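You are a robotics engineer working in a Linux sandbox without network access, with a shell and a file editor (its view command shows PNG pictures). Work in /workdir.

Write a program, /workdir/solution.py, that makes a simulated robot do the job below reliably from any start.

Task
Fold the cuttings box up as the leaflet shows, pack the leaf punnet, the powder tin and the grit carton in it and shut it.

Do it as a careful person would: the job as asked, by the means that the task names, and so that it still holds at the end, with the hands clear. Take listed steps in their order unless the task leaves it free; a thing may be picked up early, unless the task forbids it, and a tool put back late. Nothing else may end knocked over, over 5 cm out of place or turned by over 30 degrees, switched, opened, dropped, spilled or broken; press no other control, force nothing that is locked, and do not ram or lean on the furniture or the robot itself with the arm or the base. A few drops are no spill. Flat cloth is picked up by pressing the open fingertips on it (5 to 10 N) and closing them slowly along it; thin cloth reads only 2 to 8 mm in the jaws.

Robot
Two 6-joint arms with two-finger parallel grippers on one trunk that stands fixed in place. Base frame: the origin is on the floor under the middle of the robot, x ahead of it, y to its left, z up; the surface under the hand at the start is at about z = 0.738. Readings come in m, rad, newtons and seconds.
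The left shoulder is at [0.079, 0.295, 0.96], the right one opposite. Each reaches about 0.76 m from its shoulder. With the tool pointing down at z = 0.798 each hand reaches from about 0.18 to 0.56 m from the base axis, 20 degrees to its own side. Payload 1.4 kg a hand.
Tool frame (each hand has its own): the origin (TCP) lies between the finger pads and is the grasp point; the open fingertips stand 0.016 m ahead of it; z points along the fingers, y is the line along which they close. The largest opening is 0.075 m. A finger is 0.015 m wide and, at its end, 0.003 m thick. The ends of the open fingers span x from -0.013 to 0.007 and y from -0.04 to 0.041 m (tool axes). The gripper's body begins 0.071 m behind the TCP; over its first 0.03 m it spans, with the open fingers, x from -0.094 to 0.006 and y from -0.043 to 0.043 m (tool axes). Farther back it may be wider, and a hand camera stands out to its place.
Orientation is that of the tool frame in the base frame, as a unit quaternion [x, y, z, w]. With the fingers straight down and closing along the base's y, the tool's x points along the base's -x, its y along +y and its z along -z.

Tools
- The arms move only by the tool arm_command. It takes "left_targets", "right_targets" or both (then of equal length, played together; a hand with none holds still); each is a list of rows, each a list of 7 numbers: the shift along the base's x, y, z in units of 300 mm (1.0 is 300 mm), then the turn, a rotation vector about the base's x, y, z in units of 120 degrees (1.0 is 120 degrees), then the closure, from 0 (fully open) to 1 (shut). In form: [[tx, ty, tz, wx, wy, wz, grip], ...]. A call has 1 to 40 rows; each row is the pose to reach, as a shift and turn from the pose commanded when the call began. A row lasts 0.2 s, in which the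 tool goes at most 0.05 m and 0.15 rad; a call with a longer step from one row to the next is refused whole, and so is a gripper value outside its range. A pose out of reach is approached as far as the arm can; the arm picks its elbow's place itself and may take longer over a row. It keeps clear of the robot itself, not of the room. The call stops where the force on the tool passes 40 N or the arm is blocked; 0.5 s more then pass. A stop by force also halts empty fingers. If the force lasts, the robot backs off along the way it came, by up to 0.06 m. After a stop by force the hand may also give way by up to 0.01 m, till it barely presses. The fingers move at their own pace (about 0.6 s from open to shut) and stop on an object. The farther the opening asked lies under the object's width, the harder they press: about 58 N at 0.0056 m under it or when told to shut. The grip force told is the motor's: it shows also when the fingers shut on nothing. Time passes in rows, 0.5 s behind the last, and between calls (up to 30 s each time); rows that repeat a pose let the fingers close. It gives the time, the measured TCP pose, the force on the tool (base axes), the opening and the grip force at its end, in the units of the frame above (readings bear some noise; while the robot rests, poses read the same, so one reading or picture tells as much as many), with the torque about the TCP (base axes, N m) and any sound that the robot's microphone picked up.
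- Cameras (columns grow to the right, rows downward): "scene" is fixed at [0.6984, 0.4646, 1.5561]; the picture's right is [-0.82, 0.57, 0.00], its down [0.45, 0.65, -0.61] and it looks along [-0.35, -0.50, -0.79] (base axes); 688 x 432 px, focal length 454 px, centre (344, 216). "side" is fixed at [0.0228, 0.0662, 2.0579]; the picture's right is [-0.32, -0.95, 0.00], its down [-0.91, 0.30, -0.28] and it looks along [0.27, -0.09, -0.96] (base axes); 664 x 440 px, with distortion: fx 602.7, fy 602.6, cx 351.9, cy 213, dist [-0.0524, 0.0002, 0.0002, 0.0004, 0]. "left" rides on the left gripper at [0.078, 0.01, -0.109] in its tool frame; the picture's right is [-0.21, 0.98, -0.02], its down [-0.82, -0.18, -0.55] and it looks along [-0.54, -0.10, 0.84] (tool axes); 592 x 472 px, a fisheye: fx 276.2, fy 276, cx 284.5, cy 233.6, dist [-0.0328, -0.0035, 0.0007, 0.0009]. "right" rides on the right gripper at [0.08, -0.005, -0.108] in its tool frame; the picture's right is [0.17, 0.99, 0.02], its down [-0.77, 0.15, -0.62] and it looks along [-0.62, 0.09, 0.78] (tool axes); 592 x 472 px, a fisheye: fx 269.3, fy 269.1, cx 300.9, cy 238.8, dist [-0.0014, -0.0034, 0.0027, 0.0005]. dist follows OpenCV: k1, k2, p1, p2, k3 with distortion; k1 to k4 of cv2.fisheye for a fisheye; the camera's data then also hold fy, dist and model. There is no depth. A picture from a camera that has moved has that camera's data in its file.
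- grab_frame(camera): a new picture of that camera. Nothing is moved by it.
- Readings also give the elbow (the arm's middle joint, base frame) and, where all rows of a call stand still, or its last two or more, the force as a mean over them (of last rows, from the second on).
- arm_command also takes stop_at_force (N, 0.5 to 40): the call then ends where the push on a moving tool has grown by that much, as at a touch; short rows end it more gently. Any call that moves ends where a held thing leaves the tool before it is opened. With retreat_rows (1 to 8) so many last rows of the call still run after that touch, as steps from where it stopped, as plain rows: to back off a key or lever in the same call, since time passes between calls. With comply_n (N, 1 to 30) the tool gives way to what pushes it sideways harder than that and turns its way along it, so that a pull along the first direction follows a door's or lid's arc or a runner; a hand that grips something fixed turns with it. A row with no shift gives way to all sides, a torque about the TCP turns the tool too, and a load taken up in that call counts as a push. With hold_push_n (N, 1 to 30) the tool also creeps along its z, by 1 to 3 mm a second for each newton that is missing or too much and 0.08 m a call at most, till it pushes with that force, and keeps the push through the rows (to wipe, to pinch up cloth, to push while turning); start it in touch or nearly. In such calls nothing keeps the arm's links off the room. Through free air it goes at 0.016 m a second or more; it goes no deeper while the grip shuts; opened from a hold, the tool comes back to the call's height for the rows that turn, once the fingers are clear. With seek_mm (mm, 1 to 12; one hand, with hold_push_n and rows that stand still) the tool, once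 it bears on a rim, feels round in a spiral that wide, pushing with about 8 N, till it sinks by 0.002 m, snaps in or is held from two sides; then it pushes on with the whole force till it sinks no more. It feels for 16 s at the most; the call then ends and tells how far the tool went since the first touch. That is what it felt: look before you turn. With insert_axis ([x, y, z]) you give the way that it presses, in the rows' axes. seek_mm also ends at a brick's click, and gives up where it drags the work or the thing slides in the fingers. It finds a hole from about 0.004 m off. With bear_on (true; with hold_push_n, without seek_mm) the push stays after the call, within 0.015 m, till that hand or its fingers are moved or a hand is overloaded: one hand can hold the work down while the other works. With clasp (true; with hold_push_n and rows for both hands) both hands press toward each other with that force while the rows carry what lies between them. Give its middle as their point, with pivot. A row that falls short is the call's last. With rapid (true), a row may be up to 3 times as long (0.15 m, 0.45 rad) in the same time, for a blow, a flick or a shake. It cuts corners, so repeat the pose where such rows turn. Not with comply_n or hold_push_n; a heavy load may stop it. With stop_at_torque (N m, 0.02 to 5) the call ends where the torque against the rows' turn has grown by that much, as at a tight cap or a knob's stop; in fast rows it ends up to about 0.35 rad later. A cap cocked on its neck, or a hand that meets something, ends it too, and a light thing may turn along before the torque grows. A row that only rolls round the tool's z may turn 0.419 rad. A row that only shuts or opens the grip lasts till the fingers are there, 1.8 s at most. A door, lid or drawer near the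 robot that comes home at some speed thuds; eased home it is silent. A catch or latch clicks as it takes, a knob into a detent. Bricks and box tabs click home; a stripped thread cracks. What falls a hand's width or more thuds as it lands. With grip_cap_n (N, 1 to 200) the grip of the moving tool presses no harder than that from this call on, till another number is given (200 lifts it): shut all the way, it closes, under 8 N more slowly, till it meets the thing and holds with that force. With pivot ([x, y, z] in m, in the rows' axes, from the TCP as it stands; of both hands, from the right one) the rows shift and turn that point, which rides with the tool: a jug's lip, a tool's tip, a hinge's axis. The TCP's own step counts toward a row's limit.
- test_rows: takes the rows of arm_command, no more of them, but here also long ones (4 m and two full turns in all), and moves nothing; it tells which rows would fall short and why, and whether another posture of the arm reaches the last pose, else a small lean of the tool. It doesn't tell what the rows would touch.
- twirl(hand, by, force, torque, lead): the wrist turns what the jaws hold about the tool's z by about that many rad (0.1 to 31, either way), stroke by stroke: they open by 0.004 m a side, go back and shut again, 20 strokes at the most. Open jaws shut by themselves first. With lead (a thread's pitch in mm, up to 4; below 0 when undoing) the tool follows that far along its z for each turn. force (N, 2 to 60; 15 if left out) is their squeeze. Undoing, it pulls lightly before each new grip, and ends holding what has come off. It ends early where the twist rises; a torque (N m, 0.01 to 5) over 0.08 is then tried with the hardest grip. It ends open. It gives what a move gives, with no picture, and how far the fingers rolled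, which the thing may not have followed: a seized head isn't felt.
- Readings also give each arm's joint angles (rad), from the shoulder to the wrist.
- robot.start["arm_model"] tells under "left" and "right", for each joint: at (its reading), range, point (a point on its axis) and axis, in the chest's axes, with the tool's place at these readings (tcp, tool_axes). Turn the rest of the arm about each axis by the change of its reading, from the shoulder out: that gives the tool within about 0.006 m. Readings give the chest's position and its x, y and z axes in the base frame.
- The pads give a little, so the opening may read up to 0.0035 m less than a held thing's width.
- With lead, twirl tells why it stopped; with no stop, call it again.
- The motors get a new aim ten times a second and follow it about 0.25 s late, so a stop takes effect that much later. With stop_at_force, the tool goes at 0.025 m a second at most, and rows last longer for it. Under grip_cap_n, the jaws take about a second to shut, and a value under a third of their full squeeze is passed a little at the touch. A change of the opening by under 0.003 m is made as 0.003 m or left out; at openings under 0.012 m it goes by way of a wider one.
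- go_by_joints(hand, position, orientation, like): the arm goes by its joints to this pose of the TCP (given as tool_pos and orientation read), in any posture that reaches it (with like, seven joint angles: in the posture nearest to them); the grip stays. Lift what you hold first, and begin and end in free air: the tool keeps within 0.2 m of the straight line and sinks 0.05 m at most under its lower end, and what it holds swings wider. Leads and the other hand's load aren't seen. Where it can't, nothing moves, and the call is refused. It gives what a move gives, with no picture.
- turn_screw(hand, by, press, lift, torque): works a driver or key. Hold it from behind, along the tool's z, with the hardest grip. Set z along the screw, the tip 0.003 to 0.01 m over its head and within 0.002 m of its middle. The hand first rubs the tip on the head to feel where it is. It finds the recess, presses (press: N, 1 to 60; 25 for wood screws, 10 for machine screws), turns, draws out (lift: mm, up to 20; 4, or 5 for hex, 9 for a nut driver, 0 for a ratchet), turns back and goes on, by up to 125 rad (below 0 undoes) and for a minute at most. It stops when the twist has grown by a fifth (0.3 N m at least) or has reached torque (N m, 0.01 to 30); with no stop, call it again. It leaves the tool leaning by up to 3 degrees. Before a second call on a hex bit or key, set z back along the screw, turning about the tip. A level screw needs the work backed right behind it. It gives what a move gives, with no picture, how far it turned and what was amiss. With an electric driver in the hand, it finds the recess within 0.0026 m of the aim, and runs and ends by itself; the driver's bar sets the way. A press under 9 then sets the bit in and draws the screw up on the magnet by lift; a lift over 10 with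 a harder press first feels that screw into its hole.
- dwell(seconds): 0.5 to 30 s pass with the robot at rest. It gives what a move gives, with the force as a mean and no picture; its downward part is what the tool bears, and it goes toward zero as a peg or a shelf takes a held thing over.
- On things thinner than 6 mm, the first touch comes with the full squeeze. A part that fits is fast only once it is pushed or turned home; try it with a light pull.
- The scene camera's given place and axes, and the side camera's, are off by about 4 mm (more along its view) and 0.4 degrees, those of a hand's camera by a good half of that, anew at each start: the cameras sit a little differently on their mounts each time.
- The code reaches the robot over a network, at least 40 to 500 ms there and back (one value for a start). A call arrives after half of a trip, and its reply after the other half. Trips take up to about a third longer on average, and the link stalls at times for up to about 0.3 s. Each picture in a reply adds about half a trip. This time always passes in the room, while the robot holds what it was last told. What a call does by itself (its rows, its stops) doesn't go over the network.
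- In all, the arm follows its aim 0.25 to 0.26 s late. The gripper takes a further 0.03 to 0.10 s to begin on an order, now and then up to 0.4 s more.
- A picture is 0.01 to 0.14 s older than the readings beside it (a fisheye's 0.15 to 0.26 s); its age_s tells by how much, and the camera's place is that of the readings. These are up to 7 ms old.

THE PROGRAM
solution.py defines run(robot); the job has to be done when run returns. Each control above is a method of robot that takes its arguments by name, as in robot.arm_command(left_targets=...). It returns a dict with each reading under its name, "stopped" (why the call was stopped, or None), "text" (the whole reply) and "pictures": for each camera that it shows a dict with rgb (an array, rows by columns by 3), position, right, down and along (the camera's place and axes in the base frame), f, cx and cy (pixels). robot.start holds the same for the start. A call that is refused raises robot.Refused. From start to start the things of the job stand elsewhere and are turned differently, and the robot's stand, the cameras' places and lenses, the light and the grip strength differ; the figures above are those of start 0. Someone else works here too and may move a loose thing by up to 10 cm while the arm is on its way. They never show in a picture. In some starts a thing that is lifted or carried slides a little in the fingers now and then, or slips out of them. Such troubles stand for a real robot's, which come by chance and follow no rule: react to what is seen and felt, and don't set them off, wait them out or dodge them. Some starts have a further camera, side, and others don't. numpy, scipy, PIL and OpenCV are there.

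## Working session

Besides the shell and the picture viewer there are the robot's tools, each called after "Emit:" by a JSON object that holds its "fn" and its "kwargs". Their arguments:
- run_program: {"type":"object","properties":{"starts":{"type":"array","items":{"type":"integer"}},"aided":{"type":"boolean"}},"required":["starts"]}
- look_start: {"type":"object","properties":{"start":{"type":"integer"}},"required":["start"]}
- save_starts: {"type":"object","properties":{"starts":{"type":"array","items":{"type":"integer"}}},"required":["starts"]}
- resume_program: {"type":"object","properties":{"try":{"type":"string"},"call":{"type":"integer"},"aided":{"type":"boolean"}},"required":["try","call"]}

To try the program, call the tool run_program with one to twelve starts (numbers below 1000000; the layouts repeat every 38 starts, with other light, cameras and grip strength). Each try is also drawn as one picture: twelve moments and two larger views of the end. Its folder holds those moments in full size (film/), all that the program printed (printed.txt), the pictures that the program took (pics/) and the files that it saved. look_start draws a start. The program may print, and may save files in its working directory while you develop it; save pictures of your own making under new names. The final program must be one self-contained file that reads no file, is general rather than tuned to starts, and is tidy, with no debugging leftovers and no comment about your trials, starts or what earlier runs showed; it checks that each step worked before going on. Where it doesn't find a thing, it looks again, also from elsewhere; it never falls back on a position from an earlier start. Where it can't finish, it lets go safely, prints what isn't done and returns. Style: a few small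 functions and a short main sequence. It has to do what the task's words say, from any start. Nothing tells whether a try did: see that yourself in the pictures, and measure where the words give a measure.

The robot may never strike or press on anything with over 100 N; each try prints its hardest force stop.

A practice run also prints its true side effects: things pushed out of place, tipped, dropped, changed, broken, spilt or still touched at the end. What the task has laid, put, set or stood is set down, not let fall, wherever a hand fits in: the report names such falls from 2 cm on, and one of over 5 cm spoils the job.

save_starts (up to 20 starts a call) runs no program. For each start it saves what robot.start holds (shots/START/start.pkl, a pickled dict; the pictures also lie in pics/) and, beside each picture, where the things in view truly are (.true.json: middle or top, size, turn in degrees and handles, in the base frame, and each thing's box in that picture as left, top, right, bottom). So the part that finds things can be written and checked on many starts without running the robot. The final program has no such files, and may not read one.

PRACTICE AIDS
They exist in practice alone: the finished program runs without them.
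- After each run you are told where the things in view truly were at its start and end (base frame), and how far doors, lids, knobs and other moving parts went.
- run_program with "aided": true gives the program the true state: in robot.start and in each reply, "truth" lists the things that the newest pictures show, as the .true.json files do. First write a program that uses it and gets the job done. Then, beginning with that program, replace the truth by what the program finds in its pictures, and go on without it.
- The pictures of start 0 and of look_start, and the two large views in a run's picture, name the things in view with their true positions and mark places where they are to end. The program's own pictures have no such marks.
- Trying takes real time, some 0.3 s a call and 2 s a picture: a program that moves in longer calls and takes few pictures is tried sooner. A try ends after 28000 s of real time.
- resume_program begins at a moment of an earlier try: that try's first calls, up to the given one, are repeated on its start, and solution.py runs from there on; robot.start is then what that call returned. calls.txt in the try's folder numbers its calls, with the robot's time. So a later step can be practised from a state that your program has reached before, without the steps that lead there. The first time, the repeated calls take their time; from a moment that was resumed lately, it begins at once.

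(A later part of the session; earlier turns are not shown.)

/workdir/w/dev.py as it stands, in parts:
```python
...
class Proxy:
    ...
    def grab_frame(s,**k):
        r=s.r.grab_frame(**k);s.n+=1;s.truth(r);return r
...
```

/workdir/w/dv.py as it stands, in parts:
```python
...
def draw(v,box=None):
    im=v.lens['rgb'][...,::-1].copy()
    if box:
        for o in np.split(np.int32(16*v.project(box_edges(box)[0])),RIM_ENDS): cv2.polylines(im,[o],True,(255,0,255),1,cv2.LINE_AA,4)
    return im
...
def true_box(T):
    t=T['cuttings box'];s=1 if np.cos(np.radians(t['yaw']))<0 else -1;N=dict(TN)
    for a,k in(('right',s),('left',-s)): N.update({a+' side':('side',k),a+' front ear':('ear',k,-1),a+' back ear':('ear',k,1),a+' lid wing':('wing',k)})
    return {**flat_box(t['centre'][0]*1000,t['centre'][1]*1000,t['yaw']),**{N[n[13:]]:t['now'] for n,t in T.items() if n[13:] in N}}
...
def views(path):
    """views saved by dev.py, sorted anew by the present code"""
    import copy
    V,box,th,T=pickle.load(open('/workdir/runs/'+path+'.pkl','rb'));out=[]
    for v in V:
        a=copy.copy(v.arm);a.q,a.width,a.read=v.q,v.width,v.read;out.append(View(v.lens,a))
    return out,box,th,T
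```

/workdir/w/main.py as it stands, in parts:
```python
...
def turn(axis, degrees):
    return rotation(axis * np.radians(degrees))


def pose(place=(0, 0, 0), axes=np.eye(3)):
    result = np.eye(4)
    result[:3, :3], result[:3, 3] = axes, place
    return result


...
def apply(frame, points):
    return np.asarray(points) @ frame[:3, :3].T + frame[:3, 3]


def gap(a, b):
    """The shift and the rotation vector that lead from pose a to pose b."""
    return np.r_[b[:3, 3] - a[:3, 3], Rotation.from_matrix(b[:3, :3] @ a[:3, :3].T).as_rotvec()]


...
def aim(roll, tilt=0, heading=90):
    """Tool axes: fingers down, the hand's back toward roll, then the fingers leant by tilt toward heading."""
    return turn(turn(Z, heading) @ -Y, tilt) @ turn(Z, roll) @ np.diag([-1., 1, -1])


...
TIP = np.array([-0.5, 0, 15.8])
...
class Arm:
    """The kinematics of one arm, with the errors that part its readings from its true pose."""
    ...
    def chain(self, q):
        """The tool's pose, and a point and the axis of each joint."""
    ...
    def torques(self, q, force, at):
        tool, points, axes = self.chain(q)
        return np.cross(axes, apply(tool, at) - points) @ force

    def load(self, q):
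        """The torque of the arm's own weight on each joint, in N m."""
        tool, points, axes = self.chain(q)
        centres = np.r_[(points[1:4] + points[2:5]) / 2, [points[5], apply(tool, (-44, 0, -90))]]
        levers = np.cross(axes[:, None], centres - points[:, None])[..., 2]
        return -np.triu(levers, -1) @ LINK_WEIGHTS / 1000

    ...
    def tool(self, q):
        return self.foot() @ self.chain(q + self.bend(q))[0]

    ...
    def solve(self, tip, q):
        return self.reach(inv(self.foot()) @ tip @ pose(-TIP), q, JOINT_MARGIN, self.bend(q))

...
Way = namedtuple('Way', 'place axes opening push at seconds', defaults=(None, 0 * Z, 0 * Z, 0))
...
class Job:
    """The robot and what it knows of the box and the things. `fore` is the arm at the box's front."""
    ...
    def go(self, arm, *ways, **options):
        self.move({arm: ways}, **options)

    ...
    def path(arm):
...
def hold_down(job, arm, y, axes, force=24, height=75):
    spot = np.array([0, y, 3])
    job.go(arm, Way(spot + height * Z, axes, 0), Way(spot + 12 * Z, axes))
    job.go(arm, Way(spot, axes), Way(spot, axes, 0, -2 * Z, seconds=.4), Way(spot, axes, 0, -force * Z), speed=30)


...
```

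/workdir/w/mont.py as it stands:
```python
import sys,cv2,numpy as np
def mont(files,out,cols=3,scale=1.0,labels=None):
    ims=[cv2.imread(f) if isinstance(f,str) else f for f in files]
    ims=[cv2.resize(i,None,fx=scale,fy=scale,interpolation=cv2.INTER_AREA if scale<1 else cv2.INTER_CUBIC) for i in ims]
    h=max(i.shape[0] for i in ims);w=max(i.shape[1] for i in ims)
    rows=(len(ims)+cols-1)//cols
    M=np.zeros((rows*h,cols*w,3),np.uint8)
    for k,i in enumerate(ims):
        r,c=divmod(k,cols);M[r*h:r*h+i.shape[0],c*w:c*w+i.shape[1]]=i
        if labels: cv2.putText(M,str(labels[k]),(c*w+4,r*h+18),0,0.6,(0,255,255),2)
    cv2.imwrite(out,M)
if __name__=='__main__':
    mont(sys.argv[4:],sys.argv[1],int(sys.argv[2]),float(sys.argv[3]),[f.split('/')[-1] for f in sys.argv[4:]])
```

```bash
cd /workdir/runs; cat > ../lg <<'E'
#!/bin/bash
# ./lg RUN from to : compact log lines
awk -v a=${2:-0} -v b=${3:-9999} '{n=($1 ~ /^[0-9]+$/)?$1:n} n>=a && n<=b' /workdir/runs/$1/log.txt | grep -v '^STATE' | sed -E 's/ [0-9]+s / /; s/off\[-?[01] -?[01] -?[01]\] //g; s/ \| $//; s/([FK])[lr] at/\1/g' | cut -c1-${W:-230}
E
chmod +x ../lg; ../lg 059_start8 0 195 | grep -v -E '^[0-9]+ (survey|lay_out|look)[^|]*$'
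```

```text
STEP laying out the blank
1 survey:686 F[84 -105 221] w75.0 K[114 101 194] w75.0 | x=362 y=4 yaw=9
CAL 13 [8] x=355 y=1 yaw=8 true x=362 y=4 yaw=9 1cpu
THINGS 13 punnet [299. 387.] 71x51 err[0. 0.] 0deg; carton [507. 311.] 58x31 err[ 1. -3.] 1deg; er tin [ 389. -399.] 48x48 err[0. 1.] -73deg;
17 drag:767 K[-8 135 17] off[1 0 -2] w0.0 F[8 -75 17] w0.0
18 drag:768 K[-50 82 18] w0.0 F[-4 -123 18] w0.0 | x=379 y=-37 yaw=2
22 drag:767 K[-2 135 17] off[3 0 -1] w0.0 F[2 -75 17] off[2 0 -1] w0.0
23 drag:768 K[-13 126 18] w0.0 F[1 -83 18] w0.0 | x=384 y=-45 yaw=0
CAL 66 [8, 18] x=385 y=-45 yaw=1 true x=391 y=-42 yaw=1 3cpu
LOOK 72 0cpu err: 
STEP sides up
73 nip:816 F[107 -20 13] off[1 -2 -1] w61.2
74 nip:817 F[104 -20 2] off[3 -1 -4] w53.8 | x=383
75 nip:820 F[104 -20 10] off[0 -1 -4] w53.1 | side+=18
76 nip:820 F[102 -20 13] off[-1 -2 -5] w52.1 | side+=27
77 nip:821 F[108 -20 73] w64.1 | side+=10
78 nip:816 F[-107 -20 13] off[2 -1 -1] w60.1
79 nip:817 F[-104 -20 2] off[6 5 -8] w57.3 | x=384
80 nip:820 F[-104 -20 10] off[34 0 -15] w0.0 | x=383
81 nip:820 F[-102 -20 13] off[33 0 -19] w0.0
82 nip:821 F[-109 -20 73] off[1 -3 -5] w64.0 | x=381
83 act:860 F[-120 -50 90] off[0 -2 0] w64.0
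84 hold_down:802 K[0 45 15] w0.0
85 hold_down:803 K[0 45 3] off[5 6 -3] w0.0
86 swing:841 F[-119 -35 17] off[2 1 0] w48.0
87 swing:842 F[-104 -35 7] off[-2 1 0] w48.0
88 swing:843 F[-100 -35 24] off[25 0 0] w48.0
89 swing:844 F[-63 -35 46] off[22 0 0] w48.0
90 swing:845 F[-26 -35 30] off[73 -20 -17] w47.7 | y=-47
91 swing:845 F[-26 -35 30] off[73 -20 -17] w47.7
92 swing:847 F[-82 -35 70] w48.0
93 swing:849 F[-82 -35 80] w48.0
94 swing:841 F[118 -35 19] off[2 -1 0] w48.0
95 swing:842 F[103 -35 9] off[6 -1 -2] w48.0
96 swing:843 F[99 -35 25] off[2 -3 -1] w48.3 | x=382 side+=30
97 swing:844 F[66 -35 47] off[4 -2 1] w48.2 | side+=78
98 swing:845 F[26 -35 32] off[0 -3 1] w48.2 | side+=144 ear+-=-22 ear++=-22
99 swing:845 F[26 -35 32] off[-1 -3 0] w48.2
100 swing:847 F[83 -35 72] off[2 -2 -1] w48.0 | side+=85 ear+-=-9 ear++=-9
101 swing:849 F[83 -35 80] w48.0
LOOK 107 1cpu err: ear-+=-2(0)
108 nip:816 F[-107 -20 13] off[2 2 -1] w61.0
109 nip:817 F[-104 -20 2] off[6 5 -8] w58.0 | x=383
110 nip:820 F[-104 -20 10] off[10 4 -9] w57.0 | side-=20
111 nip:820 F[-102 -20 13] off[11 4 -10] w53.8 | x=381 side-=26
112 nip:821 F[-108 -20 73] off[-1 -2 -5] w63.7 | side-=10
113 act:860 F[-120 -50 90] w63.7
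114 hold_down:802 K[0 45 15] off[3 0 -2] w0.0
115 hold_down:803 K[0 45 3] off[6 7 -4] w0.0
116 swing:841 F[-119 -35 17] w47.7
117 swing:842 F[-104 -35 7] off[-2 0 0] w47.7
118 swing:843 F[-100 -35 24] w48.2 | side-=28
119 swing:844 F[-63 -35 46] off[-2 0 2] w48.0 | y=-48 side-=78
120 swing:845 F[-26 -35 30] off[7 0 0] w48.2 | side-=143 ear--=-18 ear-+=-18
121 swing:845 F[-26 -35 30] off[7 0 0] w48.2
122 swing:847 F[-82 -35 70] w47.7 | side-=84 ear--=-7 ear-+=-7
123 swing:849 F[-82 -35 80] w47.7
LOOK 129 0cpu err: 
STEP ears in
130 hold_down:802 K[0 145 15] off[2 -1 -1] w0.0
131 hold_down:803 K[0 145 3] off[4 3 1] w0.0
132 fold_ear:877 F[-88 -112 30] w53.5
133 fold_ear:878 F[-84 -112 30] w12.6 | ear--=-1
134 fold_ear:879 F[-54 -29 30] off[-2 0 2] w2.5 | side-=90 ear--=143
135 fold_ear:879 F[-54 -29 30] off[-2 0 2] w2.5
136 fold_ear:880 F[-36 -69 70] w15.5 | side-=85 ear--=84
137 fold_ear:877 F[88 -112 30] off[3 0 -1] w53.5
138 fold_ear:878 F[71 -111 30] off[2 -2 0] w17.8 | ear+-=7
139 fold_ear:879 F[54 -29 30] w2.7 | x=379 back=-3 lid=2 side+=89 ear+-=143 tilt=1
140 fold_ear:879 F[54 -29 30] w2.7
141 fold_ear:880 F[36 -69 70] off[-2 0 2] w15.5 | back=-0 lid=0 side+=86 ear+-=84 tilt=0
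LOOK 147 0cpu err: 
148 hold_down:802 F[0 -95 15] w0.0
149 hold_down:803 F[0 -95 3] off[2 -2 -5] w0.0
150 fold_ear:877 K[-88 112 30] off[1 -1 -2] w53.8
151 fold_ear:878 K[-84 112 30] w24.1
152 fold_ear:879 K[-54 29 30] w2.5 | side-=90 ear-+=143
153 fold_ear:879 K[-54 29 30] w2.5
154 fold_ear:880 K[-36 69 70] off[-2 0 1] w15.5 | side-=85 ear-+=84
155 fold_ear:877 K[87 112 30] off[2 0 -1] w54.5
156 fold_ear:878 K[71 111 30] off[4 1 -1] w19.5 | ear++=5
157 fold_ear:879 K[54 29 30] w2.5 | x=378 side+=89 ear++=143
158 fold_ear:879 K[54 29 30] w2.5
159 fold_ear:880 K[36 69 70] off[-2 1 0] w16.5 | side+=86 ear++=84
LOOK 165 0cpu err: 
STEP front wall up and locked
166 nip:816 F[0 -151 13] w58.9
167 nip:817 F[0 -149 2] off[1 0 -4] w53.8 | y=-49
168 nip:820 F[0 -148 10] off[0 2 -4] w53.1 | top=10 inner=10
169 nip:820 F[0 -146 15] off[0 3 -5] w52.6 | top=14 inner=15
170 nip:820 F[0 -144 18] off[0 9 -6] w49.7 | x=384 y=-42 yaw=-2 top=10 inner=26 side-=87 ear--=90
171 nip:821 F[0 -153 73] w61.9 | top=0 inner=10 side-=85 ear--=84
172 hold_down:802 K[0 40 15] off[2 2 -1] w0.0
173 hold_down:803 K[0 40 3] off[7 5 -6] w0.0 | y=-43
174 lift_front:915 F[0 -170 19] off[2 0 -1] w41.9
175 lift_front:916 F[0 -153 11] off[2 0 0] w41.9
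176 lift_front:917 F[0 -148 26] off[1 2 2] w42.0 | front=6 top=3 inner=12
177 lift_front:918 F[0 -44 85] off[-1 2 2] w42.0 | front=90 top=5 inner=14 side+=84 ear+-=90 side-=84 ear--=90
178 lift_front:920 F[0 -27 57] off[-2 3 4] w41.6 | top=65 inner=23 ear+-=98 ear--=98
179 lift_front:921 F[0 -28 41] off[-2 -5 15] w41.4 | front=83 top=74 side+=86 ear+-=89 side-=86 ear--=89
180 lift_front:922 F[0 -32 126] w41.9 | yaw=-1 front=51 top=42 inner=11 ear+-=84 ear--=84
181 lock_front:935 F[0 -148 50] w49.8
182 lock_front:936 F[0 -66 54] off[-1 2 2] w49.8 | front=77 top=48 side+=84 ear+-=88 side-=84 ear--=88
183 lock_front:938 F[0 -58 45] off[0 1 2] w45.1 | front=83 top=71 inner=18 ear+-=92 ear--=94
184 lock_front:940 F[0 -56 39] off[0 5 7] w39.2 | front=88 inner=25 side+=86 ear+-=98 side-=86
185 lock_front:940 F[0 -56 31] off[-1 7 15] w36.1 | front=91 top=60 inner=48 ear+-=100
186 lock_front:940 F[0 -61 21] off[1 5 0] w39.3 | front=88 top=65 inner=86 ear+-=89 side-=87 ear--=90
187 lock_front:943 F[0 -65 18] off[1 1 5] w15.4 | front=90 top=67 inner=113 side+=88 side-=88
188 lock_front:943 F[0 -69 17] off[0 6 6] w11.9 | top=60 inner=119
189 lock_front:943 F[0 -66 17] off[-1 3 5] w8.5
190 lock_front:943 F[0 -66 17] off[0 3 3] w9.0 | top=61 inner=118
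191 lock_front:944 F[0 -66 80] off[-2 2 2] w28.1 | front=52 top=42 inner=70 side+=86 ear+-=84 side-=85 ear--=84
192 look:590 K[0 40 100] off[-1 -1 2] w0.0 F[0 -66 100] off[0 1 2] w28.1 | side+=84 ear++=83
```

```bash
cd /workdir/runs; ../lg 059_start8 196 235 | grep -E 'lock_front|LOOK|lift'; echo; ../lg 059_start23 0 400 | grep -E 'nip:8(17|20)|lock_front|LOOK|lift_front:92|THINGS|pick|set_|put_in|!!|CAL|drag:768|STEP'
```

```text
LOOK 197 1cpu err: top=22(42) inner=76(70)
200 lift_front:915 F[0 -170 19] w42.1
201 lift_front:916 F[0 -153 11] w42.1
202 lift_front:917 F[0 -148 26] off[-2 6 4] w42.1
203 lift_front:918 F[0 -44 85] off[-1 6 4] w42.1
204 lift_front:920 F[0 -27 57] off[4 -2 -6] w42.0 | front=49 inner=72 ear+-=82
205 lift_front:921 F[0 -28 41] off[12 -37 -18] w42.1 | front=12 top=40 side+=85 ear+-=80
206 lift_front:922 F[0 -32 126] off[-2 1 2] w42.1 | front=26 inner=70
207 lock_front:935 F[0 -147 50] w50.3
208 lock_front:936 F[0 -66 54] off[-7 6 25] w49.8 | front=83 top=50 inner=57 ear+-=89 side-=86 ear--=97
209 lock_front:938 F[0 -58 45] off[-7 10 22] w44.2 | front=87 top=61 inner=63 ear+-=90 ear--=90
210 lock_front:940 F[0 -56 39] off[-7 9 19] w39.1 | top=62 ear+-=89 ear--=89
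211 lock_front:940 F[0 -56 31] off[-7 8 22] w36.1 | top=64 inner=64 side+=86
212 lock_front:940 F[0 -61 21] off[-9 13 27] w39.1
213 lock_front:943 F[0 -65 18] off[-9 1 33] w0.0 | top=76 inner=70 side+=88 side-=88
214 lock_front:943 F[0 -69 17] off[-9 4 33] w0.0
215 lock_front:943 F[0 -66 17] off[-5 10 4] w0.0 | front=89 top=62 inner=102
216 lock_front:943 F[0 -66 17] off[-4 11 -4] w0.0 | top=63
217 lock_front:944 F[0 -66 80] off[0 2 1] w27.7 | y=-46 front=50 top=42 inner=70 side+=86 ear+-=84 side-=85 ear--=84
LOOK 223 0cpu err: top=23(42) inner=87(70)
226 lift_front:915 F[0 -170 19] w41.9
227 lift_front:916 F[0 -153 11] w41.9
228 lift_front:917 F[0 -148 26] off[-1 6 3] w41.9
229 lift_front:918 F[0 -44 85] off[-2 6 4] w41.9
230 lift_front:920 F[0 -27 57] off[3 -5 -8] w41.6 | front=46 top=44 inner=74 ear--=83
231 lift_front:921 F[0 -28 41] off[12 -38 -18] w41.7 | y=-48 front=11 top=41 inner=70 ear--=79
232 lift_front:922 F[0 -32 126] w41.9 | front=26 top=42
233 lock_front:935 F[0 -148 50] w49.8
234 lock_front:936 F[0 -66 54] off[-2 6 25] w49.3 | front=82 top=53 inner=56 ear+-=89 side-=86 ear--=96
235 lock_front:938 F[0 -58 45] off[-2 10 22] w44.8 | front=86 top=62 inner=62 ear--=89

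STEP laying out the blank
CAL 13 [8] x=338 y=42 yaw=181 true x=337 y=42 yaw=-179 1cpu
THINGS 13 punnet [286. 298.] 68x51 err[1. 0.] -7deg; carton [ 376. -407.] 66x42 err[1. 1.] 1deg; er tin [383. 264.] 49x49 err[1. 0.] -40deg;
14 pick:635 F[1 -318 200] w0.0 K[17 401 200] off[2 -1 -2] w0.0
15 pick:636 F[-28 -278 130] w0.0 K[-13 362 130] off[1 0 -3] w0.0
16 pick:637 F[47 -257 100] w74.9
17 pick:638 F[47 -257 70] off[2 -1 -1] w74.9
THINGS 18 punnet [284. 298.] 67x49 err[-1.  1.] 0deg; er tin [382. 264.] 50x46 err[-0.  0.] -85deg;
19 pick:643 F[48 -257 7] off[3 0 0] w70.7
20 pick:645 F[48 -257 7] off[2 -1 -1] w46.5
21 set_aside:669 F[-49 -327 44] w46.5 |   punnet=[385 369  48]
22 set_down:654 F[-49 -327 28] off[1 -1 -2] w46.5 |   punnet=[383 370  32]
23 set_down:655 F[-49 -327 6] w46.5 |   punnet=[382 370  10]
24 set_down:658 F[-49 -327 56] off[-3 -2 1] w53.6
25 set_aside:672 F[-49 -327 80] w63.3
26 pick:635 F[-49 -327 80] w63.3 K[-13 362 130] off[1 -1 -2] w0.0
27 pick:636 F[-28 -278 130] off[2 -1 0] w63.3 K[-13 362 130] off[1 -1 -2] w0.0
28 pick:637 F[-49 -221 100] w74.9
29 pick:638 F[-49 -221 70] off[1 1 -2] w74.9
THINGS 30 punnet [381. 368.] 66x47 err[-1. -2.] 0deg; er tin [383. 264.] 49x47 err[ 0. -0.] 50deg;
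31 pick:643 F[-49 -221 7] off[2 1 -2] w68.9
32 pick:645 F[-49 -221 7] off[3 2 -2] w47.3 |  der tin=[382 262  12]
33 set_aside:669 F[-142 -277 43] w47.3 |  der tin=[477 322  50]
34 set_down:654 F[-142 -277 27] off[2 0 -1] w47.3 |  der tin=[474 322  34]
35 set_down:655 F[-142 -277 5] w47.3 |  der tin=[475 322  12]
36 set_down:658 F[-142 -277 55] off[0 -2 0] w54.2
37 set_aside:672 F[-142 -277 80] off[1 -1 2] w64.0
42 drag:768 F[-50 -77 18] w0.3 K[-43 133 18] off[-1 -2 0] w0.0 | x=372 y=45
47 drag:768 F[-14 -75 18] off[-2 2 1] w0.3 K[-10 135 18] w0.0 | x=379 yaw=180
CAL 90 [8, 18] x=379 y=46 yaw=180 true x=378 y=45 yaw=180 3cpu
LOOK 96 0cpu err: 
STEP sides up
98 nip:817 F[104 -20 2] off[2 1 -2] w53.9 | x=377 y=47 yaw=-180
99 nip:820 F[104 -20 10] off[0 1 -2] w53.2 | side+=18
100 nip:820 F[102 -20 13] off[-2 1 -2] w52.5 | side+=27
103 nip:817 F[-104 -20 2] off[3 2 -5] w52.2 | x=379
104 nip:820 F[-104 -20 10] off[7 0 -6] w51.4 | side-=18
105 nip:820 F[-102 -20 13] off[8 0 -7] w51.4 | side-=26
LOOK 131 0cpu err: 
STEP ears in
LOOK 149 0cpu err: 
LOOK 167 0cpu err: 
STEP front wall up and locked
169 nip:817 F[0 -149 2] off[1 1 -2] w52.8
170 nip:820 F[0 -148 10] off[1 2 -2] w51.8 | top=7 inner=12
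171 nip:820 F[0 -146 15] off[0 3 -3] w51.4 | top=9 inner=20
172 nip:820 F[0 -144 18] off[0 2 -4] w47.3 | yaw=-179 top=4 inner=34 side-=86 ear--=94
180 lift_front:920 F[0 -27 57] off[-2 0 6] w42.0 | top=56 inner=32 ear+-=101 ear--=101
181 lift_front:921 F[0 -28 41] off[-3 -7 9] w41.6 | front=86 top=87 inner=34 side+=90 ear+-=89 side-=90 ear--=89
182 lift_front:922 F[0 -32 126] w42.3 | front=52 top=49 inner=17 side+=86 ear+-=84 side-=84 ear--=84
183 lock_front:935 F[0 -148 50] off[-2 1 -1] w50.0
184 lock_front:936 F[0 -66 54] w50.4 | front=76 top=53 side+=84 ear+-=88 side-=83 ear--=87
185 lock_front:938 F[0 -58 45] w45.5 | front=85 top=70 inner=24 ear+-=94 side-=85 ear--=100
186 lock_front:940 F[0 -56 39] off[0 3 -4] w39.5 | front=91 top=88 inner=28 side+=89 side-=89 ear--=94
187 lock_front:940 F[0 -56 31] off[0 2 -1] w36.7 | front=89 top=97 inner=35 side+=90 ear+-=91 side-=90 ear--=91
188 lock_front:940 F[0 -61 21] off[-1 2 2] w37.8 | inner=51 ear+-=90 ear--=90
189 lock_front:943 F[0 -65 18] off[-1 2 5] w28.3 | front=90 top=93 inner=65
190 lock_front:943 F[0 -69 17] off[-1 1 8] w12.9 | top=68 inner=112
191 lock_front:943 F[0 -66 17] off[-1 -1 7] w8.8 | top=66 inner=113
192 lock_front:943 F[0 -66 17] off[-1 -1 4] w9.5 | top=80 inner=100 !! heard: click, click
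193 lock_front:944 F[0 -66 80] off[-2 0 1] w28.3 | front=90 inner=99
LOOK 199 1cpu err: front=88(90) top=94(80) inner=95(99) ear+-=84(90) ear--=85(90)
STEP wings and flap up
201 nip:817 K[96 200 2] off[1 0 -2] w45.8 | x=378
202 nip:820 K[95 200 9] off[0 0 -2] w45.1 | wing+=19
203 nip:820 K[94 200 12] off[-2 0 -3] w44.4 | wing+=28
206 nip:817 K[-96 200 2] off[4 -2 -4] w45.8 | x=379
207 nip:820 K[-95 200 9] off[8 -1 -5] w45.1 | wing-=19
208 nip:820 K[-94 200 12] off[8 0 -6] w44.4 | wing-=27
211 nip:817 K[0 267 2] off[2 -1 -2] w47.9 | y=48
212 nip:820 K[0 266 9] off[2 -2 -2] w45.5 | y=49 flap=19
213 nip:820 K[0 265 12] off[2 -3 -3] w45.1 | flap=27
LOOK 245 1cpu err: top=94(80) inner=94(99) flap=80(78) ear+-=85(90) wing+=17(11) ear--=85(90)
LOOK 261 1cpu err: top=94(80) inner=94(99) lid=-2(0) ear+-=86(90) wing+=40(48) ear--=85(90)
LOOK 277 0cpu err: top=94(80) inner=94(99) lid=-2(0) flap=81(78) ear+-=86(90) wing+=89(92) ear--=85(90)
STEP packing
278 pick:635 F[0 -210 130] off[0 0 -2] w0.0 K[0 310 130] w0.0
279 pick:636 F[14 -271 130] off[-2 0 1] w0.0 K[26 369 130] off[1 2 0] w0.0
280 pick:637 F[-6 -320 100] w74.9
281 pick:638 F[-6 -320 70] off[0 0 -2] w74.9
THINGS 282 punnet [381. 370.] 66x47 err[ 0. -1.] 0deg; er tin [474. 322.] 50x46 err[-0. -2.] 84deg;
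283 pick:643 F[-8 -320 7] w70.0
284 pick:645 F[-8 -320 7] off[2 1 -2] w46.5
285 put_in:993 F[-6 -320 45] w46.5 |   punnet=[383 371  50]
286 put_in:994 F[-36 2 78] off[-1 3 -1] w46.5 |   punnet=[416  44  82]
287 set_down:654 F[-36 2 30] off[1 2 -2] w46.5 |   punnet=[414  45  34]
288 set_down:655 F[-36 2 8] off[1 2 -1] w46.5 |   punnet=[415  44  14]
289 set_down:658 F[-36 2 58] off[-1 2 1] w53.6
THINGS 293 punnet [415.  45.] 64x48 err[1. 1.] -0deg;
296 pick:635 F[0 -210 130] off[1 -2 0] w74.9 K[0 310 130] w0.0
297 pick:636 F[14 -271 130] off[2 -2 -1] w74.9 K[26 369 130] off[1 -1 -2] w0.0
298 pick:637 K[12 456 100] w74.9
299 pick:638 K[12 456 70] off[1 1 -2] w74.9
THINGS 300 carton [ 374. -408.] 63x42 err[ 0. -2.] 1deg;
301 pick:643 K[13 457 7] off[3 2 -2] w64.0
302 pick:645 K[13 457 7] off[3 1 -3] w39.5 |   carton=[ 373 -405   10]
303 put_in:993 K[17 458 45] off[0 2 0] w35.0 |   carton=[ 367 -404   10]
304 put_in:994 K[31 27 78] off[-15 431 -32] w17.1 |  !! stopped in row 1 (right hand): the held thing left the tool; the commanded pose is now the measured one
305 put_in:994 F[14 -271 130] off[0 -2 1] w74.9 K[31 27 78] off[1 -3 2] w0.0
THINGS 309 punnet [415.  45.] 64x48 err[1. 1.] -0deg;
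312 packed:1006 K[0 -60 100] off[-4 27 -2] w74.5 |  !! right hand out of reach, approached as far as the arm can: row 11 (row 11: the arm would meet the other arm; short by 0.031 m and 0.122 rad)
THINGS 313 punnet [414.  46.] 66x46 err[0. 2.] -0deg;
316 pick:635 F[0 -210 130] off[2 -3 1] w74.9 K[0 310 130] off[-1 28 2] w74.5
317 pick:636 F[14 -271 130] off[1 0 2] w74.9 K[26 369 130] off[-2 28 1] w74.5
318 pick:637 K[13 457 100] off[-3 29 1] w74.5
319 pick:638 K[13 457 70] off[0 29 0] w74.5
THINGS 320 carton [ 367. -406.] 63x39 err[-1. -2.] -0deg;
321 pick:643 K[21 455 7] off[-2 29 12] w60.5
322 pick:645 K[21 455 7] off[-3 31 13] w0.0 |   carton=[ 368 -410   10]
323 pick:648 K[21 455 80] off[-2 29 2] w19.9 |   carton=[ 366 -407   10]
324 pick:635 F[14 -271 130] off[1 -1 2] w74.9 K[21 455 80] off[-2 29 2] w19.9
325 pick:636 F[14 -271 130] off[1 -1 2] w74.9 K[26 369 130] off[-3 27 2] w19.9
326 pick:637 K[21 455 100] off[0 27 0] w74.9
327 pick:638 K[21 455 70] off[0 29 1] w74.9
THINGS 328 carton [ 366. -409.] 63x41 err[ 0. -2.] 1deg;
329 pick:643 K[22 458 7] off[-3 28 12] w63.0
330 pick:645 K[22 458 7] off[-3 31 13] w0.0 |   carton=[ 369 -415   10]
331 pick:648 K[22 458 80] off[-1 28 2] w19.9 |   carton=[ 367 -412   10]
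332 pick:635 F[14 -271 130] off[1 -1 2] w74.9 K[22 458 80] off[0 28 2] w19.9
333 pick:636 F[14 -271 130] off[1 -1 2] w74.9 K[26 369 130] off[-2 26 2] w19.9
334 pick:637 K[22 458 100] off[2 27 1] w74.9
335 pick:638 K[22 458 70] off[0 27 1] w74.9
THINGS 336 carton [ 367. -414.] 63x41 err[-0. -2.] -0deg;
337 pick:643 K[21 463 7] off[-3 30 12] w63.0
338 pick:645 K[21 463 7] off[-2 31 13] w0.0 |   carton=[ 368 -420   10]
339 pick:648 K[21 463 80] off[0 29 2] w19.9 |   carton=[ 366 -416   10]
340 pick:635 F[14 -271 130] off[1 -1 2] w74.9 K[21 463 80] off[-1 29 2] w19.9
341 pick:636 F[14 -271 130] off[1 -1 2] w74.9 K[26 369 130] off[-1 25 3] w19.9
342 pick:637 K[21 463 100] off[-1 28 1] w74.9
343 pick:638 K[21 463 70] off[1 29 0] w74.9
THINGS 344 carton [ 366. -418.] 63x41 err[ 0. -2.] -0deg;
345 pick:643 K[22 467 7] off[-3 30 12] w63.0
346 pick:645 K[22 467 7] off[-1 29 13] w0.0 |   carton=[ 367 -424   10]
347 pick:648 K[22 467 80] off[-2 29 2] w19.9 |   carton=[ 366 -421   10]
348 pick:635 F[14 -271 130] off[1 -1 2] w74.9 K[22 467 80] off[-1 29 2] w19.9
349 pick:636 F[14 -271 130] off[1 -1 2] w74.9 K[26 369 130] off[-3 25 2] w19.9
350 pick:637 K[22 467 100] off[-2 29 1] w74.9
351 pick:638 K[22 467 70] off[0 28 0] w74.9
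THINGS 352 carton [ 366. -422.] 63x40 err[-0. -1.] 0deg;
353 pick:643 K[22 472 7] off[-2 29 12] w61.9
354 pick:645 K[22 472 7] off[-1 29 13] w0.0 |   carton=[ 366 -428   10]
355 pick:648 K[22 472 80] off[0 29 2] w19.9 |   carton=[ 365 -424   10]
356 pick:635 F[14 -271 130] off[1 -1 2] w74.9 K[22 472 80] off[0 29 2] w19.9
357 pick:636 F[14 -271 130] off[1 -1 2] w74.9 K[26 369 130] off[-2 26 4] w19.9
358 pick:637 K[22 472 100] off[-1 26 2] w74.9
359 pick:638 K[22 472 70] off[1 27 0] w74.9
THINGS 360 carton [ 365. -425.] 63x41 err[-1. -2.] -0deg;
361 pick:643 K[24 475 7] off[-3 30 12] w63.0
362 pick:645 K[24 475 7] off[-1 29 13] w0.0 |   carton=[ 364 -433   10]
363 pick:648 K[24 475 80] off[-1 30 3] w19.9 |   carton=[ 363 -429   10]
364 pick:635 F[14 -271 130] off[1 -1 2] w74.9 K[24 475 80] off[-2 29 3] w19.9
365 pick:636 F[14 -271 130] off[1 -1 2] w74.9 K[26 369 130] off[-2 26 3] w19.9
366 pick:637 K[24 475 100] off[-2 28 3] w74.9
367 pick:638 K[24 475 70] off[1 26 1] w74.9
THINGS 368 carton [ 364. -430.] 63x41 err[ 1. -1.] 1deg;
369 pick:643 K[24 479 7] off[-2 28 12] w62.6
370 pick:645 K[24 479 7] off[-1 28 13] w0.0 |   carton=[ 363 -436   10]
371 pick:648 K[24 479 80] off[0 29 1] w19.9 |   carton=[ 362 -432   10]
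372 pick:635 F[14 -271 130] off[1 -1 2] w74.9 K[24 479 80] off[-1 30 2] w19.9
373 pick:636 F[14 -271 130] off[1 -1 2] w74.9 K[26 369 130] off[-1 25 2] w19.9
374 pick:637 K[24 479 100] off[0 27 0] w74.9
375 pick:638 K[24 479 70] off[1 27 -1] w74.9
THINGS 376 carton [ 362. -433.] 63x41 err[-0. -1.] -0deg;
377 pick:643 K[26 482 7] off[-3 29 12] w63.0
378 pick:645 K[26 482 7] off[-2 29 13] w0.0 |   carton=[ 361 -441   10]
379 pick:648 K[26 482 80] off[-2 29 3] w19.9 |   carton=[ 360 -439   10]
END Stopped: the grit carton could not be picked up. Not done: packing, back wall up and lid shut.
```

```bash
cd /workdir/runs; grep -h -E 'over|free' 035_start*/log.txt 036_start*/log.txt 037_start*/log.txt | grep side | cut -c1-150 | head -24; ../lg 059_start23 212 280 | grep -v -E ' (look|act):' | cut -c1-120 | head -48
```

```text
15 free l want [ 76.5 -20.   73. ] is [ 76.9 -20.6  72.5] F [-2.6  2.3 -1.1] w 64.4 sideR=7
21 free l want [-76.5 -20.   73. ] is [-76.9 -20.4  72.5] F [ 9.6 -6.8 -1.1] w 64.4 sideR=7 sideL=12
31 over l want [-42.1 -35.    8.6] is [-76.2 -32.9  13.6] F [-6.3  0.3  2.8] w 49.7 sideR=7 sideL=93 bearL=-4
32 free l want [-93.5 -35.   72.5] is [-95.5 -35.6  74.3] F [-2.3  1.8  0. ] w 46.9 sideR=7 sideL=51 bearL=-1
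40 over l want [ 42.1 -35.    8.6] is [ 49.  -34.1  21.7] F [ 6.3 -4.8 21.9] w 46.9 fearR=-30 sideR=148 sideL=51 bearL=-1 bearR=-30
41 free l want [ 93.5 -35.   72.5] is [ 91.3 -33.8  76. ] F [-3.9  2.3 -2. ] w 46.9 fearR=-21 sideR=78 sideL=51 bearL=-1 bearR=-21
49 free l want [ 49.5 -81.   73. ] is [ 48.  -78.7  75.6] F [-1.1  0.8 -2.1] w 37.8 fearR=-16 sideR=78 sideL=51 bearL=-1 bearR=-21
55 free l want [-49.5 -81.   73. ] is [-52.5 -81.2  75. ] F [ 0.3  1.  -1.1] w 37.8 fearR=-16 sideR=78 fearL=1 sideL=51 bearL=-1 bearR=-21
68 free r want [49.5 81.  73. ] is [50.1 79.9 75.4] F [-1.  -1.1 -2. ] w 38.1 fearR=-16 sideR=78 fearL=1 sideL=51 bearL=-1 bearR=-16
74 free r want [-49.5  81.   73. ] is [-50.5  81.2  74.6] F [ 0.4  0.3 -0.9] w 38.1 fearR=-16 sideR=78 fearL=1 sideL=51 bearR=-16
15 free r want [ 76.5 -20.   73. ] is [ 76.7 -21.3  73.3] F [-3.6  5.2 -0.9] w 63.6 sideL=9
21 free r want [-76.5 -20.   73. ] is [-74.9 -21.3  70.2] F [11.  -7.  -0.4] w 64.1 sideL=9 sideR=12
31 over r want [-42.1 -35.    8.6] is [-77.3 -32.5  15.4] F [-4.3 -0.3  4.5] w 47.2 sideL=9 bearR=-4 sideR=93
32 free r want [-93.5 -35.   72.5] is [-94.8 -34.2  75.2] F [-7.3  2.8 -1.4] w 46.8 sideL=9 bearR=-1 sideR=52
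40 over r want [ 42.1 -35.    8.6] is [ 49.  -34.6  21. ] F [ 5.6 -3.9 22.3] w 46.9 fearL=-30 sideL=148 bearR=-1 bearL=-30 sideR=52
41 free r want [ 93.5 -35.   72.5] is [ 92.4 -33.1  74.7] F [-0.7 -0.3 -1.1] w 46.8 fearL=-19 sideL=77 bearR=-1 bearL=-19 sideR=52
49 free r want [ 49.5 -81.   73. ] is [ 48.3 -79.2  76.7] F [-5.2  2.4 -1.5] w 37.9 fearL=-14 sideL=77 bearR=-1 bearL=-19 sideR=52
55 free r want [-49.5 -81.   73. ] is [-50.6 -81.9  74.7] F [ 0.7  0.6 -1. ] w 37.9 fearL=-14 sideL=77 fearR=1 bearR=-1 bearL=-19 sideR=52
68 free l want [49.5 81.  73. ] is [49.3 78.9 75.4] F [ 0.8  0.2 -1.6] w 37.9 fearL=-14 sideL=77 fearR=1 bearR=-1 bearL=-14 sideR=52
74 free l want [-49.5  81.   73. ] is [-50.8  81.9  74.9] F [-0.6 -1.  -1. ] w 37.9 fearL=-14 sideL=77 fearR=1 bearL=-14 sideR=52
15 free l want [ 76 -20  73] off [ 0 -1  0] F [-2  2 -2] w 64.4 sideR=6
21 free l want [-76 -20  73] off [ 1 -1 -1] F [ 9 -6  0] w 64.4 sideL=11
31 over l want [-47 -40  21] off [-9  3  1] F [-5  0  5] w 49.7 fearL=-4 sideL=136 bearL=-4
32 free l want [-94 -40  72] off [-2  2  3] F [ 0 -1 -2] w 49.3 fearL=-1 sideL=80 bearL=-1
212 nip:820 K[0 266 9] off[2 -2 -2] w45.5 | y=49 flap=19
213 nip:820 K[0 265 12] off[2 -3 -3] w45.1 | flap=27
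214 nip:821 K[0 271 73] w56.0 | flap=11
216 hold_down:802 F[0 145 15] off[3 -1 -1] w0.0
217 hold_down:803 F[0 145 3] off[5 -5 -6] w0.0
218 swing:841 K[-106 203 16] off[2 0 -2] w49.0
219 swing:842 K[-91 203 6] off[-3 -1 1] w49.0
220 swing:843 K[-89 203 20] w49.3 | wing-=30
221 swing:844 K[-58 203 39] off[-5 -1 2] w49.3 | wing-=75
222 swing:845 K[-22 203 15] off[2 0 -3] w49.0 | wing-=172
223 swing:847 K[-67 203 65] off[-1 0 2] w49.0 | wing-=94
224 swing:849 K[-67 203 80] w49.0
225 swing:841 K[106 203 17] off[3 0 -2] w49.0
226 swing:842 K[91 203 7] off[5 -1 -1] w49.0 | wing+=10
227 swing:843 K[88 203 20] w49.3 | wing+=27
228 swing:844 K[59 203 40] off[-24 -4 11] w49.0 | wing+=11
229 swing:845 K[23 203 16] off[-4 8 -6] w49.0
230 swing:847 K[68 203 66] w49.0
231 swing:849 K[68 203 80] off[-1 0 3] w49.0
233 swing:841 K[0 276 17] off[4 1 -1] w49.0
234 swing:842 K[0 261 7] off[2 4 0] w49.0
235 swing:843 K[0 258 21] off[2 1 1] w49.3 | flap=30
236 swing:844 K[0 235 38] off[3 2 2] w49.3 | flap=71
237 swing:845 K[0 203 31] off[3 -5 -1] w49.0 | flap=142
238 swing:847 K[0 251 62] w49.0 | flap=78
239 swing:849 K[0 251 80] w49.0
LOOK 245 1cpu err: top=94(80) inner=94(99) flap=80(78) ear+-=85(90) wing+=17(11) ear--=85(90)
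247 hold_down:802 F[0 145 15] off[3 0 -2] w0.0
248 hold_down:803 F[0 145 3] off[4 -5 -6] w0.0
249 swing:841 K[106 203 17] off[4 1 -2] w47.9
250 swing:842 K[91 203 7] off[7 -1 0] w47.9
251 swing:843 K[88 203 20] off[0 -2 0] w48.3 | wing+=29
252 swing:844 K[59 203 40] off[19 0 -4] w48.3 | wing+=51
253 swing:845 K[23 203 16] off[29 5 -10] w48.3 | wing+=90
254 swing:847 K[68 203 66] off[3 1 -2] w47.9 | wing+=48
255 swing:849 K[68 203 80] w47.9
LOOK 261 1cpu err: top=94(80) inner=94(99) lid=-2(0) ear+-=86(90) wing+=40(48) ear--=85(90)
263 hold_down:802 F[0 145 15] w0.0
264 hold_down:803 F[0 145 3] off[5 -5 -6] w0.0
265 swing:841 K[106 203 17] off[3 1 -3] w47.9
266 swing:842 K[91 203 7] off[10 0 -1] w48.3 | wing+=44
267 swing:843 K[88 203 20] off[-19 -4 8] w47.9 | wing+=64
268 swing:844 K[59 203 40] off[-2 -2 2] w48.3 | wing+=83
269 swing:845 K[23 203 16] off[-3 0 -1] w47.9 | wing+=170
270 swing:847 K[68 203 66] off[3 0 -1] w47.9 | wing+=92
271 swing:849 K[68 203 80] w47.9
LOOK 277 0cpu err: top=94(80) inner=94(99) lid=-2(0) flap=81(78) ear+-=86(90) wing+=89(92) ear--=85(90)
STEP packing
```

```bash
cd /workdir/w; ls ../runs/059_start23/v | sort -n | tr '\n' ' '; python - <<'E'
from dv import *
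I=[]
for p in('059_start23/v/275','059_start8/v/195'):
    V,box,th,T=views(p);I+=[draw(v,true_box(T)) for v in V]
mont(I,'/tmp/a.png',2,1)
E
```

```text
4.pkl 7.pkl 10.pkl 13.pkl 18.pkl 30.pkl 40.pkl 45.pkl 50.pkl 54.pkl 58.pkl 60.pkl 62.pkl 64.pkl 66.pkl 68.pkl 70.pkl 72.pkl 76.pkl 78.pkl 80.pkl 82.pkl 84.pkl 86.pkl 88.pkl 90.pkl 94.pkl 129.pkl 147.pkl 165.pkl 197.pkl 243.pkl 259.pkl 275.pkl 282.pkl 293.pkl 300.pkl 309.pkl 313.pkl 320.pkl 328.pkl 336.pkl 344.pkl 352.pkl 360.pkl 368.pkl 376.pkl 
```

View /tmp/a.png

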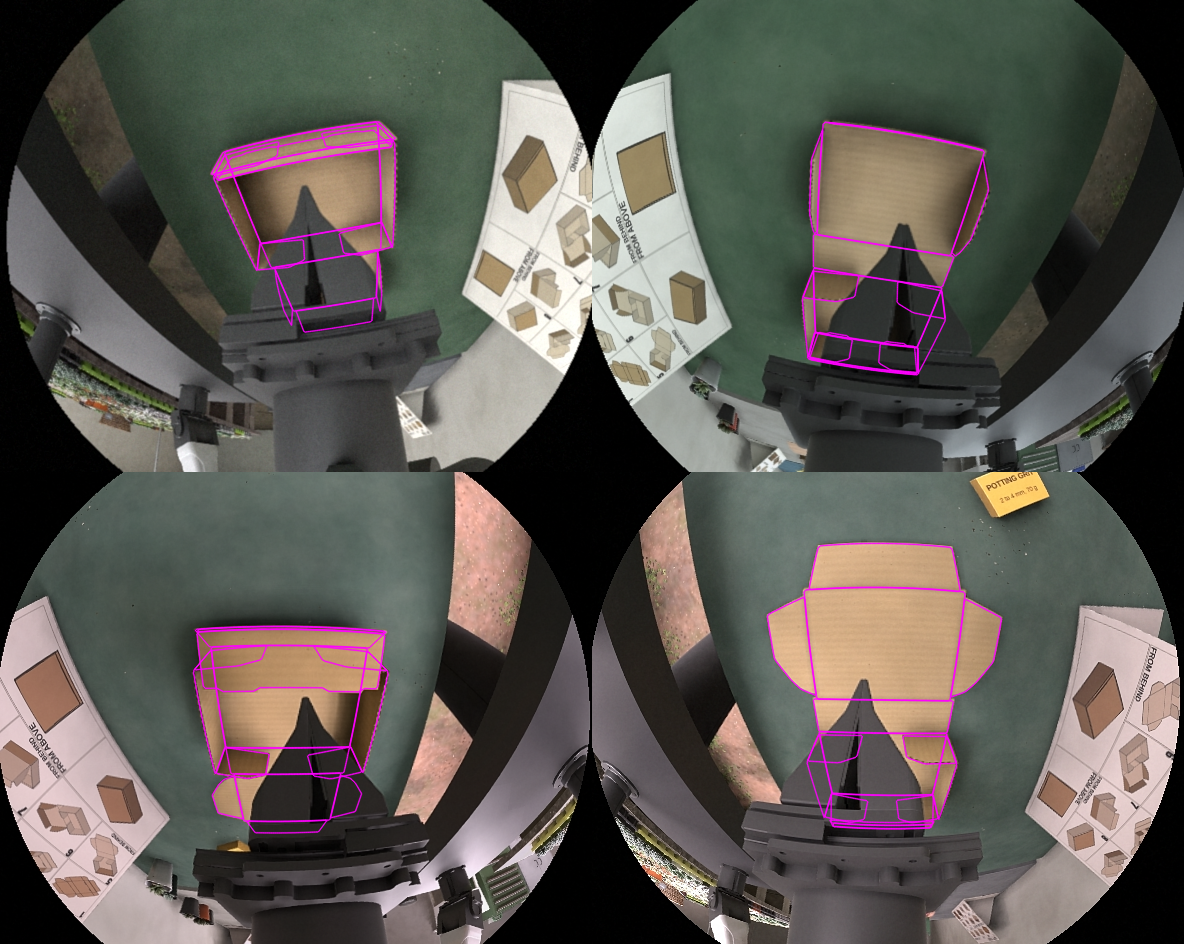

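```bash
cd /workdir/w; ls ../runs/059_start23/film; grep -E '^(217|229|239|248|252|253|264|270) ' ../runs/059_start23/calls.txt; sed -n 1,30p dry.py; python - <<'E'
from dv import *
d,T=load(8);a=Arm(d,'left');print(a.range.T, a.q);Tt,p,ax=a.chain(a.q);print(apply(inv(Tt),p),ax@Tt[:3,:3])
E
```

```text
00_0s.png
01_41s.png
02_67s.png
03_112s.png
04_165s.png
05_235s.png
06_301s.png
07_432s.png
08_603s.png
09_786s.png
10_874s.png
11_999s.png
217 610.3 s arm_command
229 637.8 s arm_command
239 660.4 s arm_command
248 683.5 s arm_command
252 692.0 s arm_command
253 695.4 s arm_command
264 722.6 s arm_command
270 737.1 s arm_command
"""dry run: steps through the scripted goals, reports clearances and joint margins"""
from mo import *
from scipy.spatial import cKDTree
from functools import lru_cache
def box_pts(x,y,z,d=8):
    g=[np.linspace(a,b,2+int((b-a)/d)) for a,b in(x,y,z)];P=np.stack(np.meshgrid(*g,indexing='ij'),-1);m=np.ones(P.shape[:3],bool);m[1:-1,1:-1,1:-1]=0
    return P[m]
@lru_cache(None)
def hand_pts(w):
    P=[]
    for s in(-1,1):
        for h in np.arange(0,88,5.):
            x0=max(-7-h*.84,-85);t=min(2.3+h*.27,22)
            for x in np.linspace(x0,6,2+int((6-x0)/7)):
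                for y in(w/2,w/2+t): P.append((x,s*y,-h))
    f=np.array(P);b=box_pts((-94,6),(-43,43),(-117,-87))
    a=np.linspace(0,2*np.pi,24,endpoint=False)
    m=np.array([(-44+34*np.cos(t),34*np.sin(t),z) for t in a for z in np.arange(-117,-215,-8)])
    c=box_pts((66,96),(-20,20),(-142,-112));r=np.array([(x,0,-135) for x in range(-10,70,6)])
    return np.r_[f,b,m,c,r]/1000
def card_pts(ang):
    T=panel_poses(ang);P=[];N=[]
    for n,(_,_,_,poly) in PANELS.items():
        poly=np.array(poly,np.float32);lo,hi=poly.min(0),poly.max(0)
        g=[(x,y,0) for x in np.linspace(lo[0],hi[0],2+int((hi[0]-lo[0])/3)) for y in np.linspace(lo[1],hi[1],2+int((hi[1]-lo[1])/3)) if cv2.pointPolygonTest(poly,(float(x),float(y)),True)>-.1]
        P.append(apply(T[n],np.array(g)/1000)+[0,0,.0015]);N+=[n]*len(g)
    return np.concatenate(P),np.array(N)
class Dry(Exp):
    def __init__(s,start=23,at=(.378,.045),yaw=0):
        class R: pass
[[-2.58  3.02]
 [-1.54  2.06]
 [ 0.03  3.05]
 [-1.54  1.54]
 [ 0.03  3.11]
 [-2.06  2.06]] [0.49 0.19 1.65 1.31 1.57 0.49]
[[ 239.2   150.2    54.9 ]
 [ 221.58  140.9    13.96]
 [ 178.44  119.   -245.54]
 [ -44.08    0.28 -240.27]
 [ -78.85  -18.52 -166.31]
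 [ -43.99    0.   -130.97]] [[-0.   -0.    1.  ]
 [-0.47  0.88  0.  ]
 [-0.47  0.88  0.  ]
 [-0.47  0.88  0.  ]
 [-0.88 -0.47  0.  ]
 [-0.   -0.   -1.  ]]
```

```bash
cd /workdir/w; python - <<'E'
from dv import *
for run,cases in(('059_start8/st/72',None),('059_start23/st/96',None)):
    d,n,T,G=pickle.load(open(f'/workdir/runs/{run}.pkl','rb'));job=Job.__new__(Job);vars(job).update(d);F=job.frame;M=np.diag([1,np.sign(np.linalg.det(F)),1,1])
    for a,p,R,f in((job.fore,(-80,-20,3),aim(90),(4.4,0,-26)),(job.fore,(80,-20,3),aim(90),(-4.4,0,-26)),(job.rear,(0,45,3),aim(270,-38),(0,0,-24)),(job.fore,(0,145,3),aim(180,20),(0,0,-24))):
        g=F@pose(p,R)@M;q=a.solve(g,a.q);q=a.solve(g,q);t=a.torques(q,F[:3,:3]@f,TIP)
        e=gap(g,a.tool(q+a.errors[1]*t/1000)@pose(TIP));print(run,a.name,p,e[:3]@F[:3,:3],np.degrees(e[3:]),a.errors[1]*1000)
E
cat > ../solution.py <<'E'
import sys;sys.path.insert(0,'/workdir/w')
import dev
from main import *
def do(job):
    job.go(job.rear, Way((0, 300, 100), aim(270, -36)))
    hold_down(job, job.fore, 145, aim(180, 20), height=100)
    for x,z in((90,40),(55,40),(25,20)):
        job.go(job.rear,Way((x,203,z),turn(Y,7)@aim(270,-36),48))
        for c in('scene','left','right'): job.robot.grab_frame(camera=c)
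def run(robot): dev.run(robot,9,9,'059_start23/st/199',do)
E
python - <<'E'
import json
for s in(23,8):
  for c in('scene','side'):
    try: d=json.load(open(f'/workdir/shots/{s}/pics/000_{c}.json'));print(s,c,d['position'])
    except Exception as e: print(e)
E
python mont.py /tmp/a.png 2 1 ../runs/059_start23/film/0[6-9]*.png
```

```text
059_start8/st/72 right (-80, -20, 3) [ 6.7  -1.07 -7.29] [-0.01  1.68 -0.04] [-0.    1.07  0.61  9.7  13.11  0.  ]
059_start8/st/72 right (80, -20, 3) [-0.2  0.2 -3.4] [ 0.06 -0.03  0.  ] [-0.    1.07  0.61  9.7  13.11  0.  ]
059_start8/st/72 left (0, 45, 3) [ 3.26  7.67 -8.17] [2.06 0.69 0.59] [-0.    1.14  0.59  9.5  17.11 -0.  ]
059_start8/st/72 right (0, 145, 3) [ 1.8  -7.32 -9.21] [-2.02  0.21 -0.34] [-0.    1.07  0.61  9.7  13.11  0.  ]
059_start23/st/96 left (-80, -20, 3) [ 7.33  0.39 -8.24] [-0.46  1.89  0.03] [ 0.    1.23  0.62  9.44 18.02  0.  ]
059_start23/st/96 left (80, -20, 3) [-0.17  0.83 -3.75] [-0.22 -0.   -0.  ] [ 0.    1.23  0.62  9.44 18.02  0.  ]
059_start23/st/96 right (0, 45, 3) [ 3.16  6.44 -6.93] [-1.73  0.66 -0.47] [ 0.    1.02  0.45  8.84 13.9   0.  ]
059_start23/st/96 left (0, 145, 3) [  0.57  -7.89 -10.29] [ 2.24 -0.12  0.43] [ 0.    1.23  0.62  9.44 18.02  0.  ]
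23 scene [0.0747, -0.7654, 1.4092]
23 side [-0.0121, 0.1052, 2.1044]
8 scene [0.2838, -0.7243, 1.4867]
8 side [0.1261, 0.0847, 1.8046]
```

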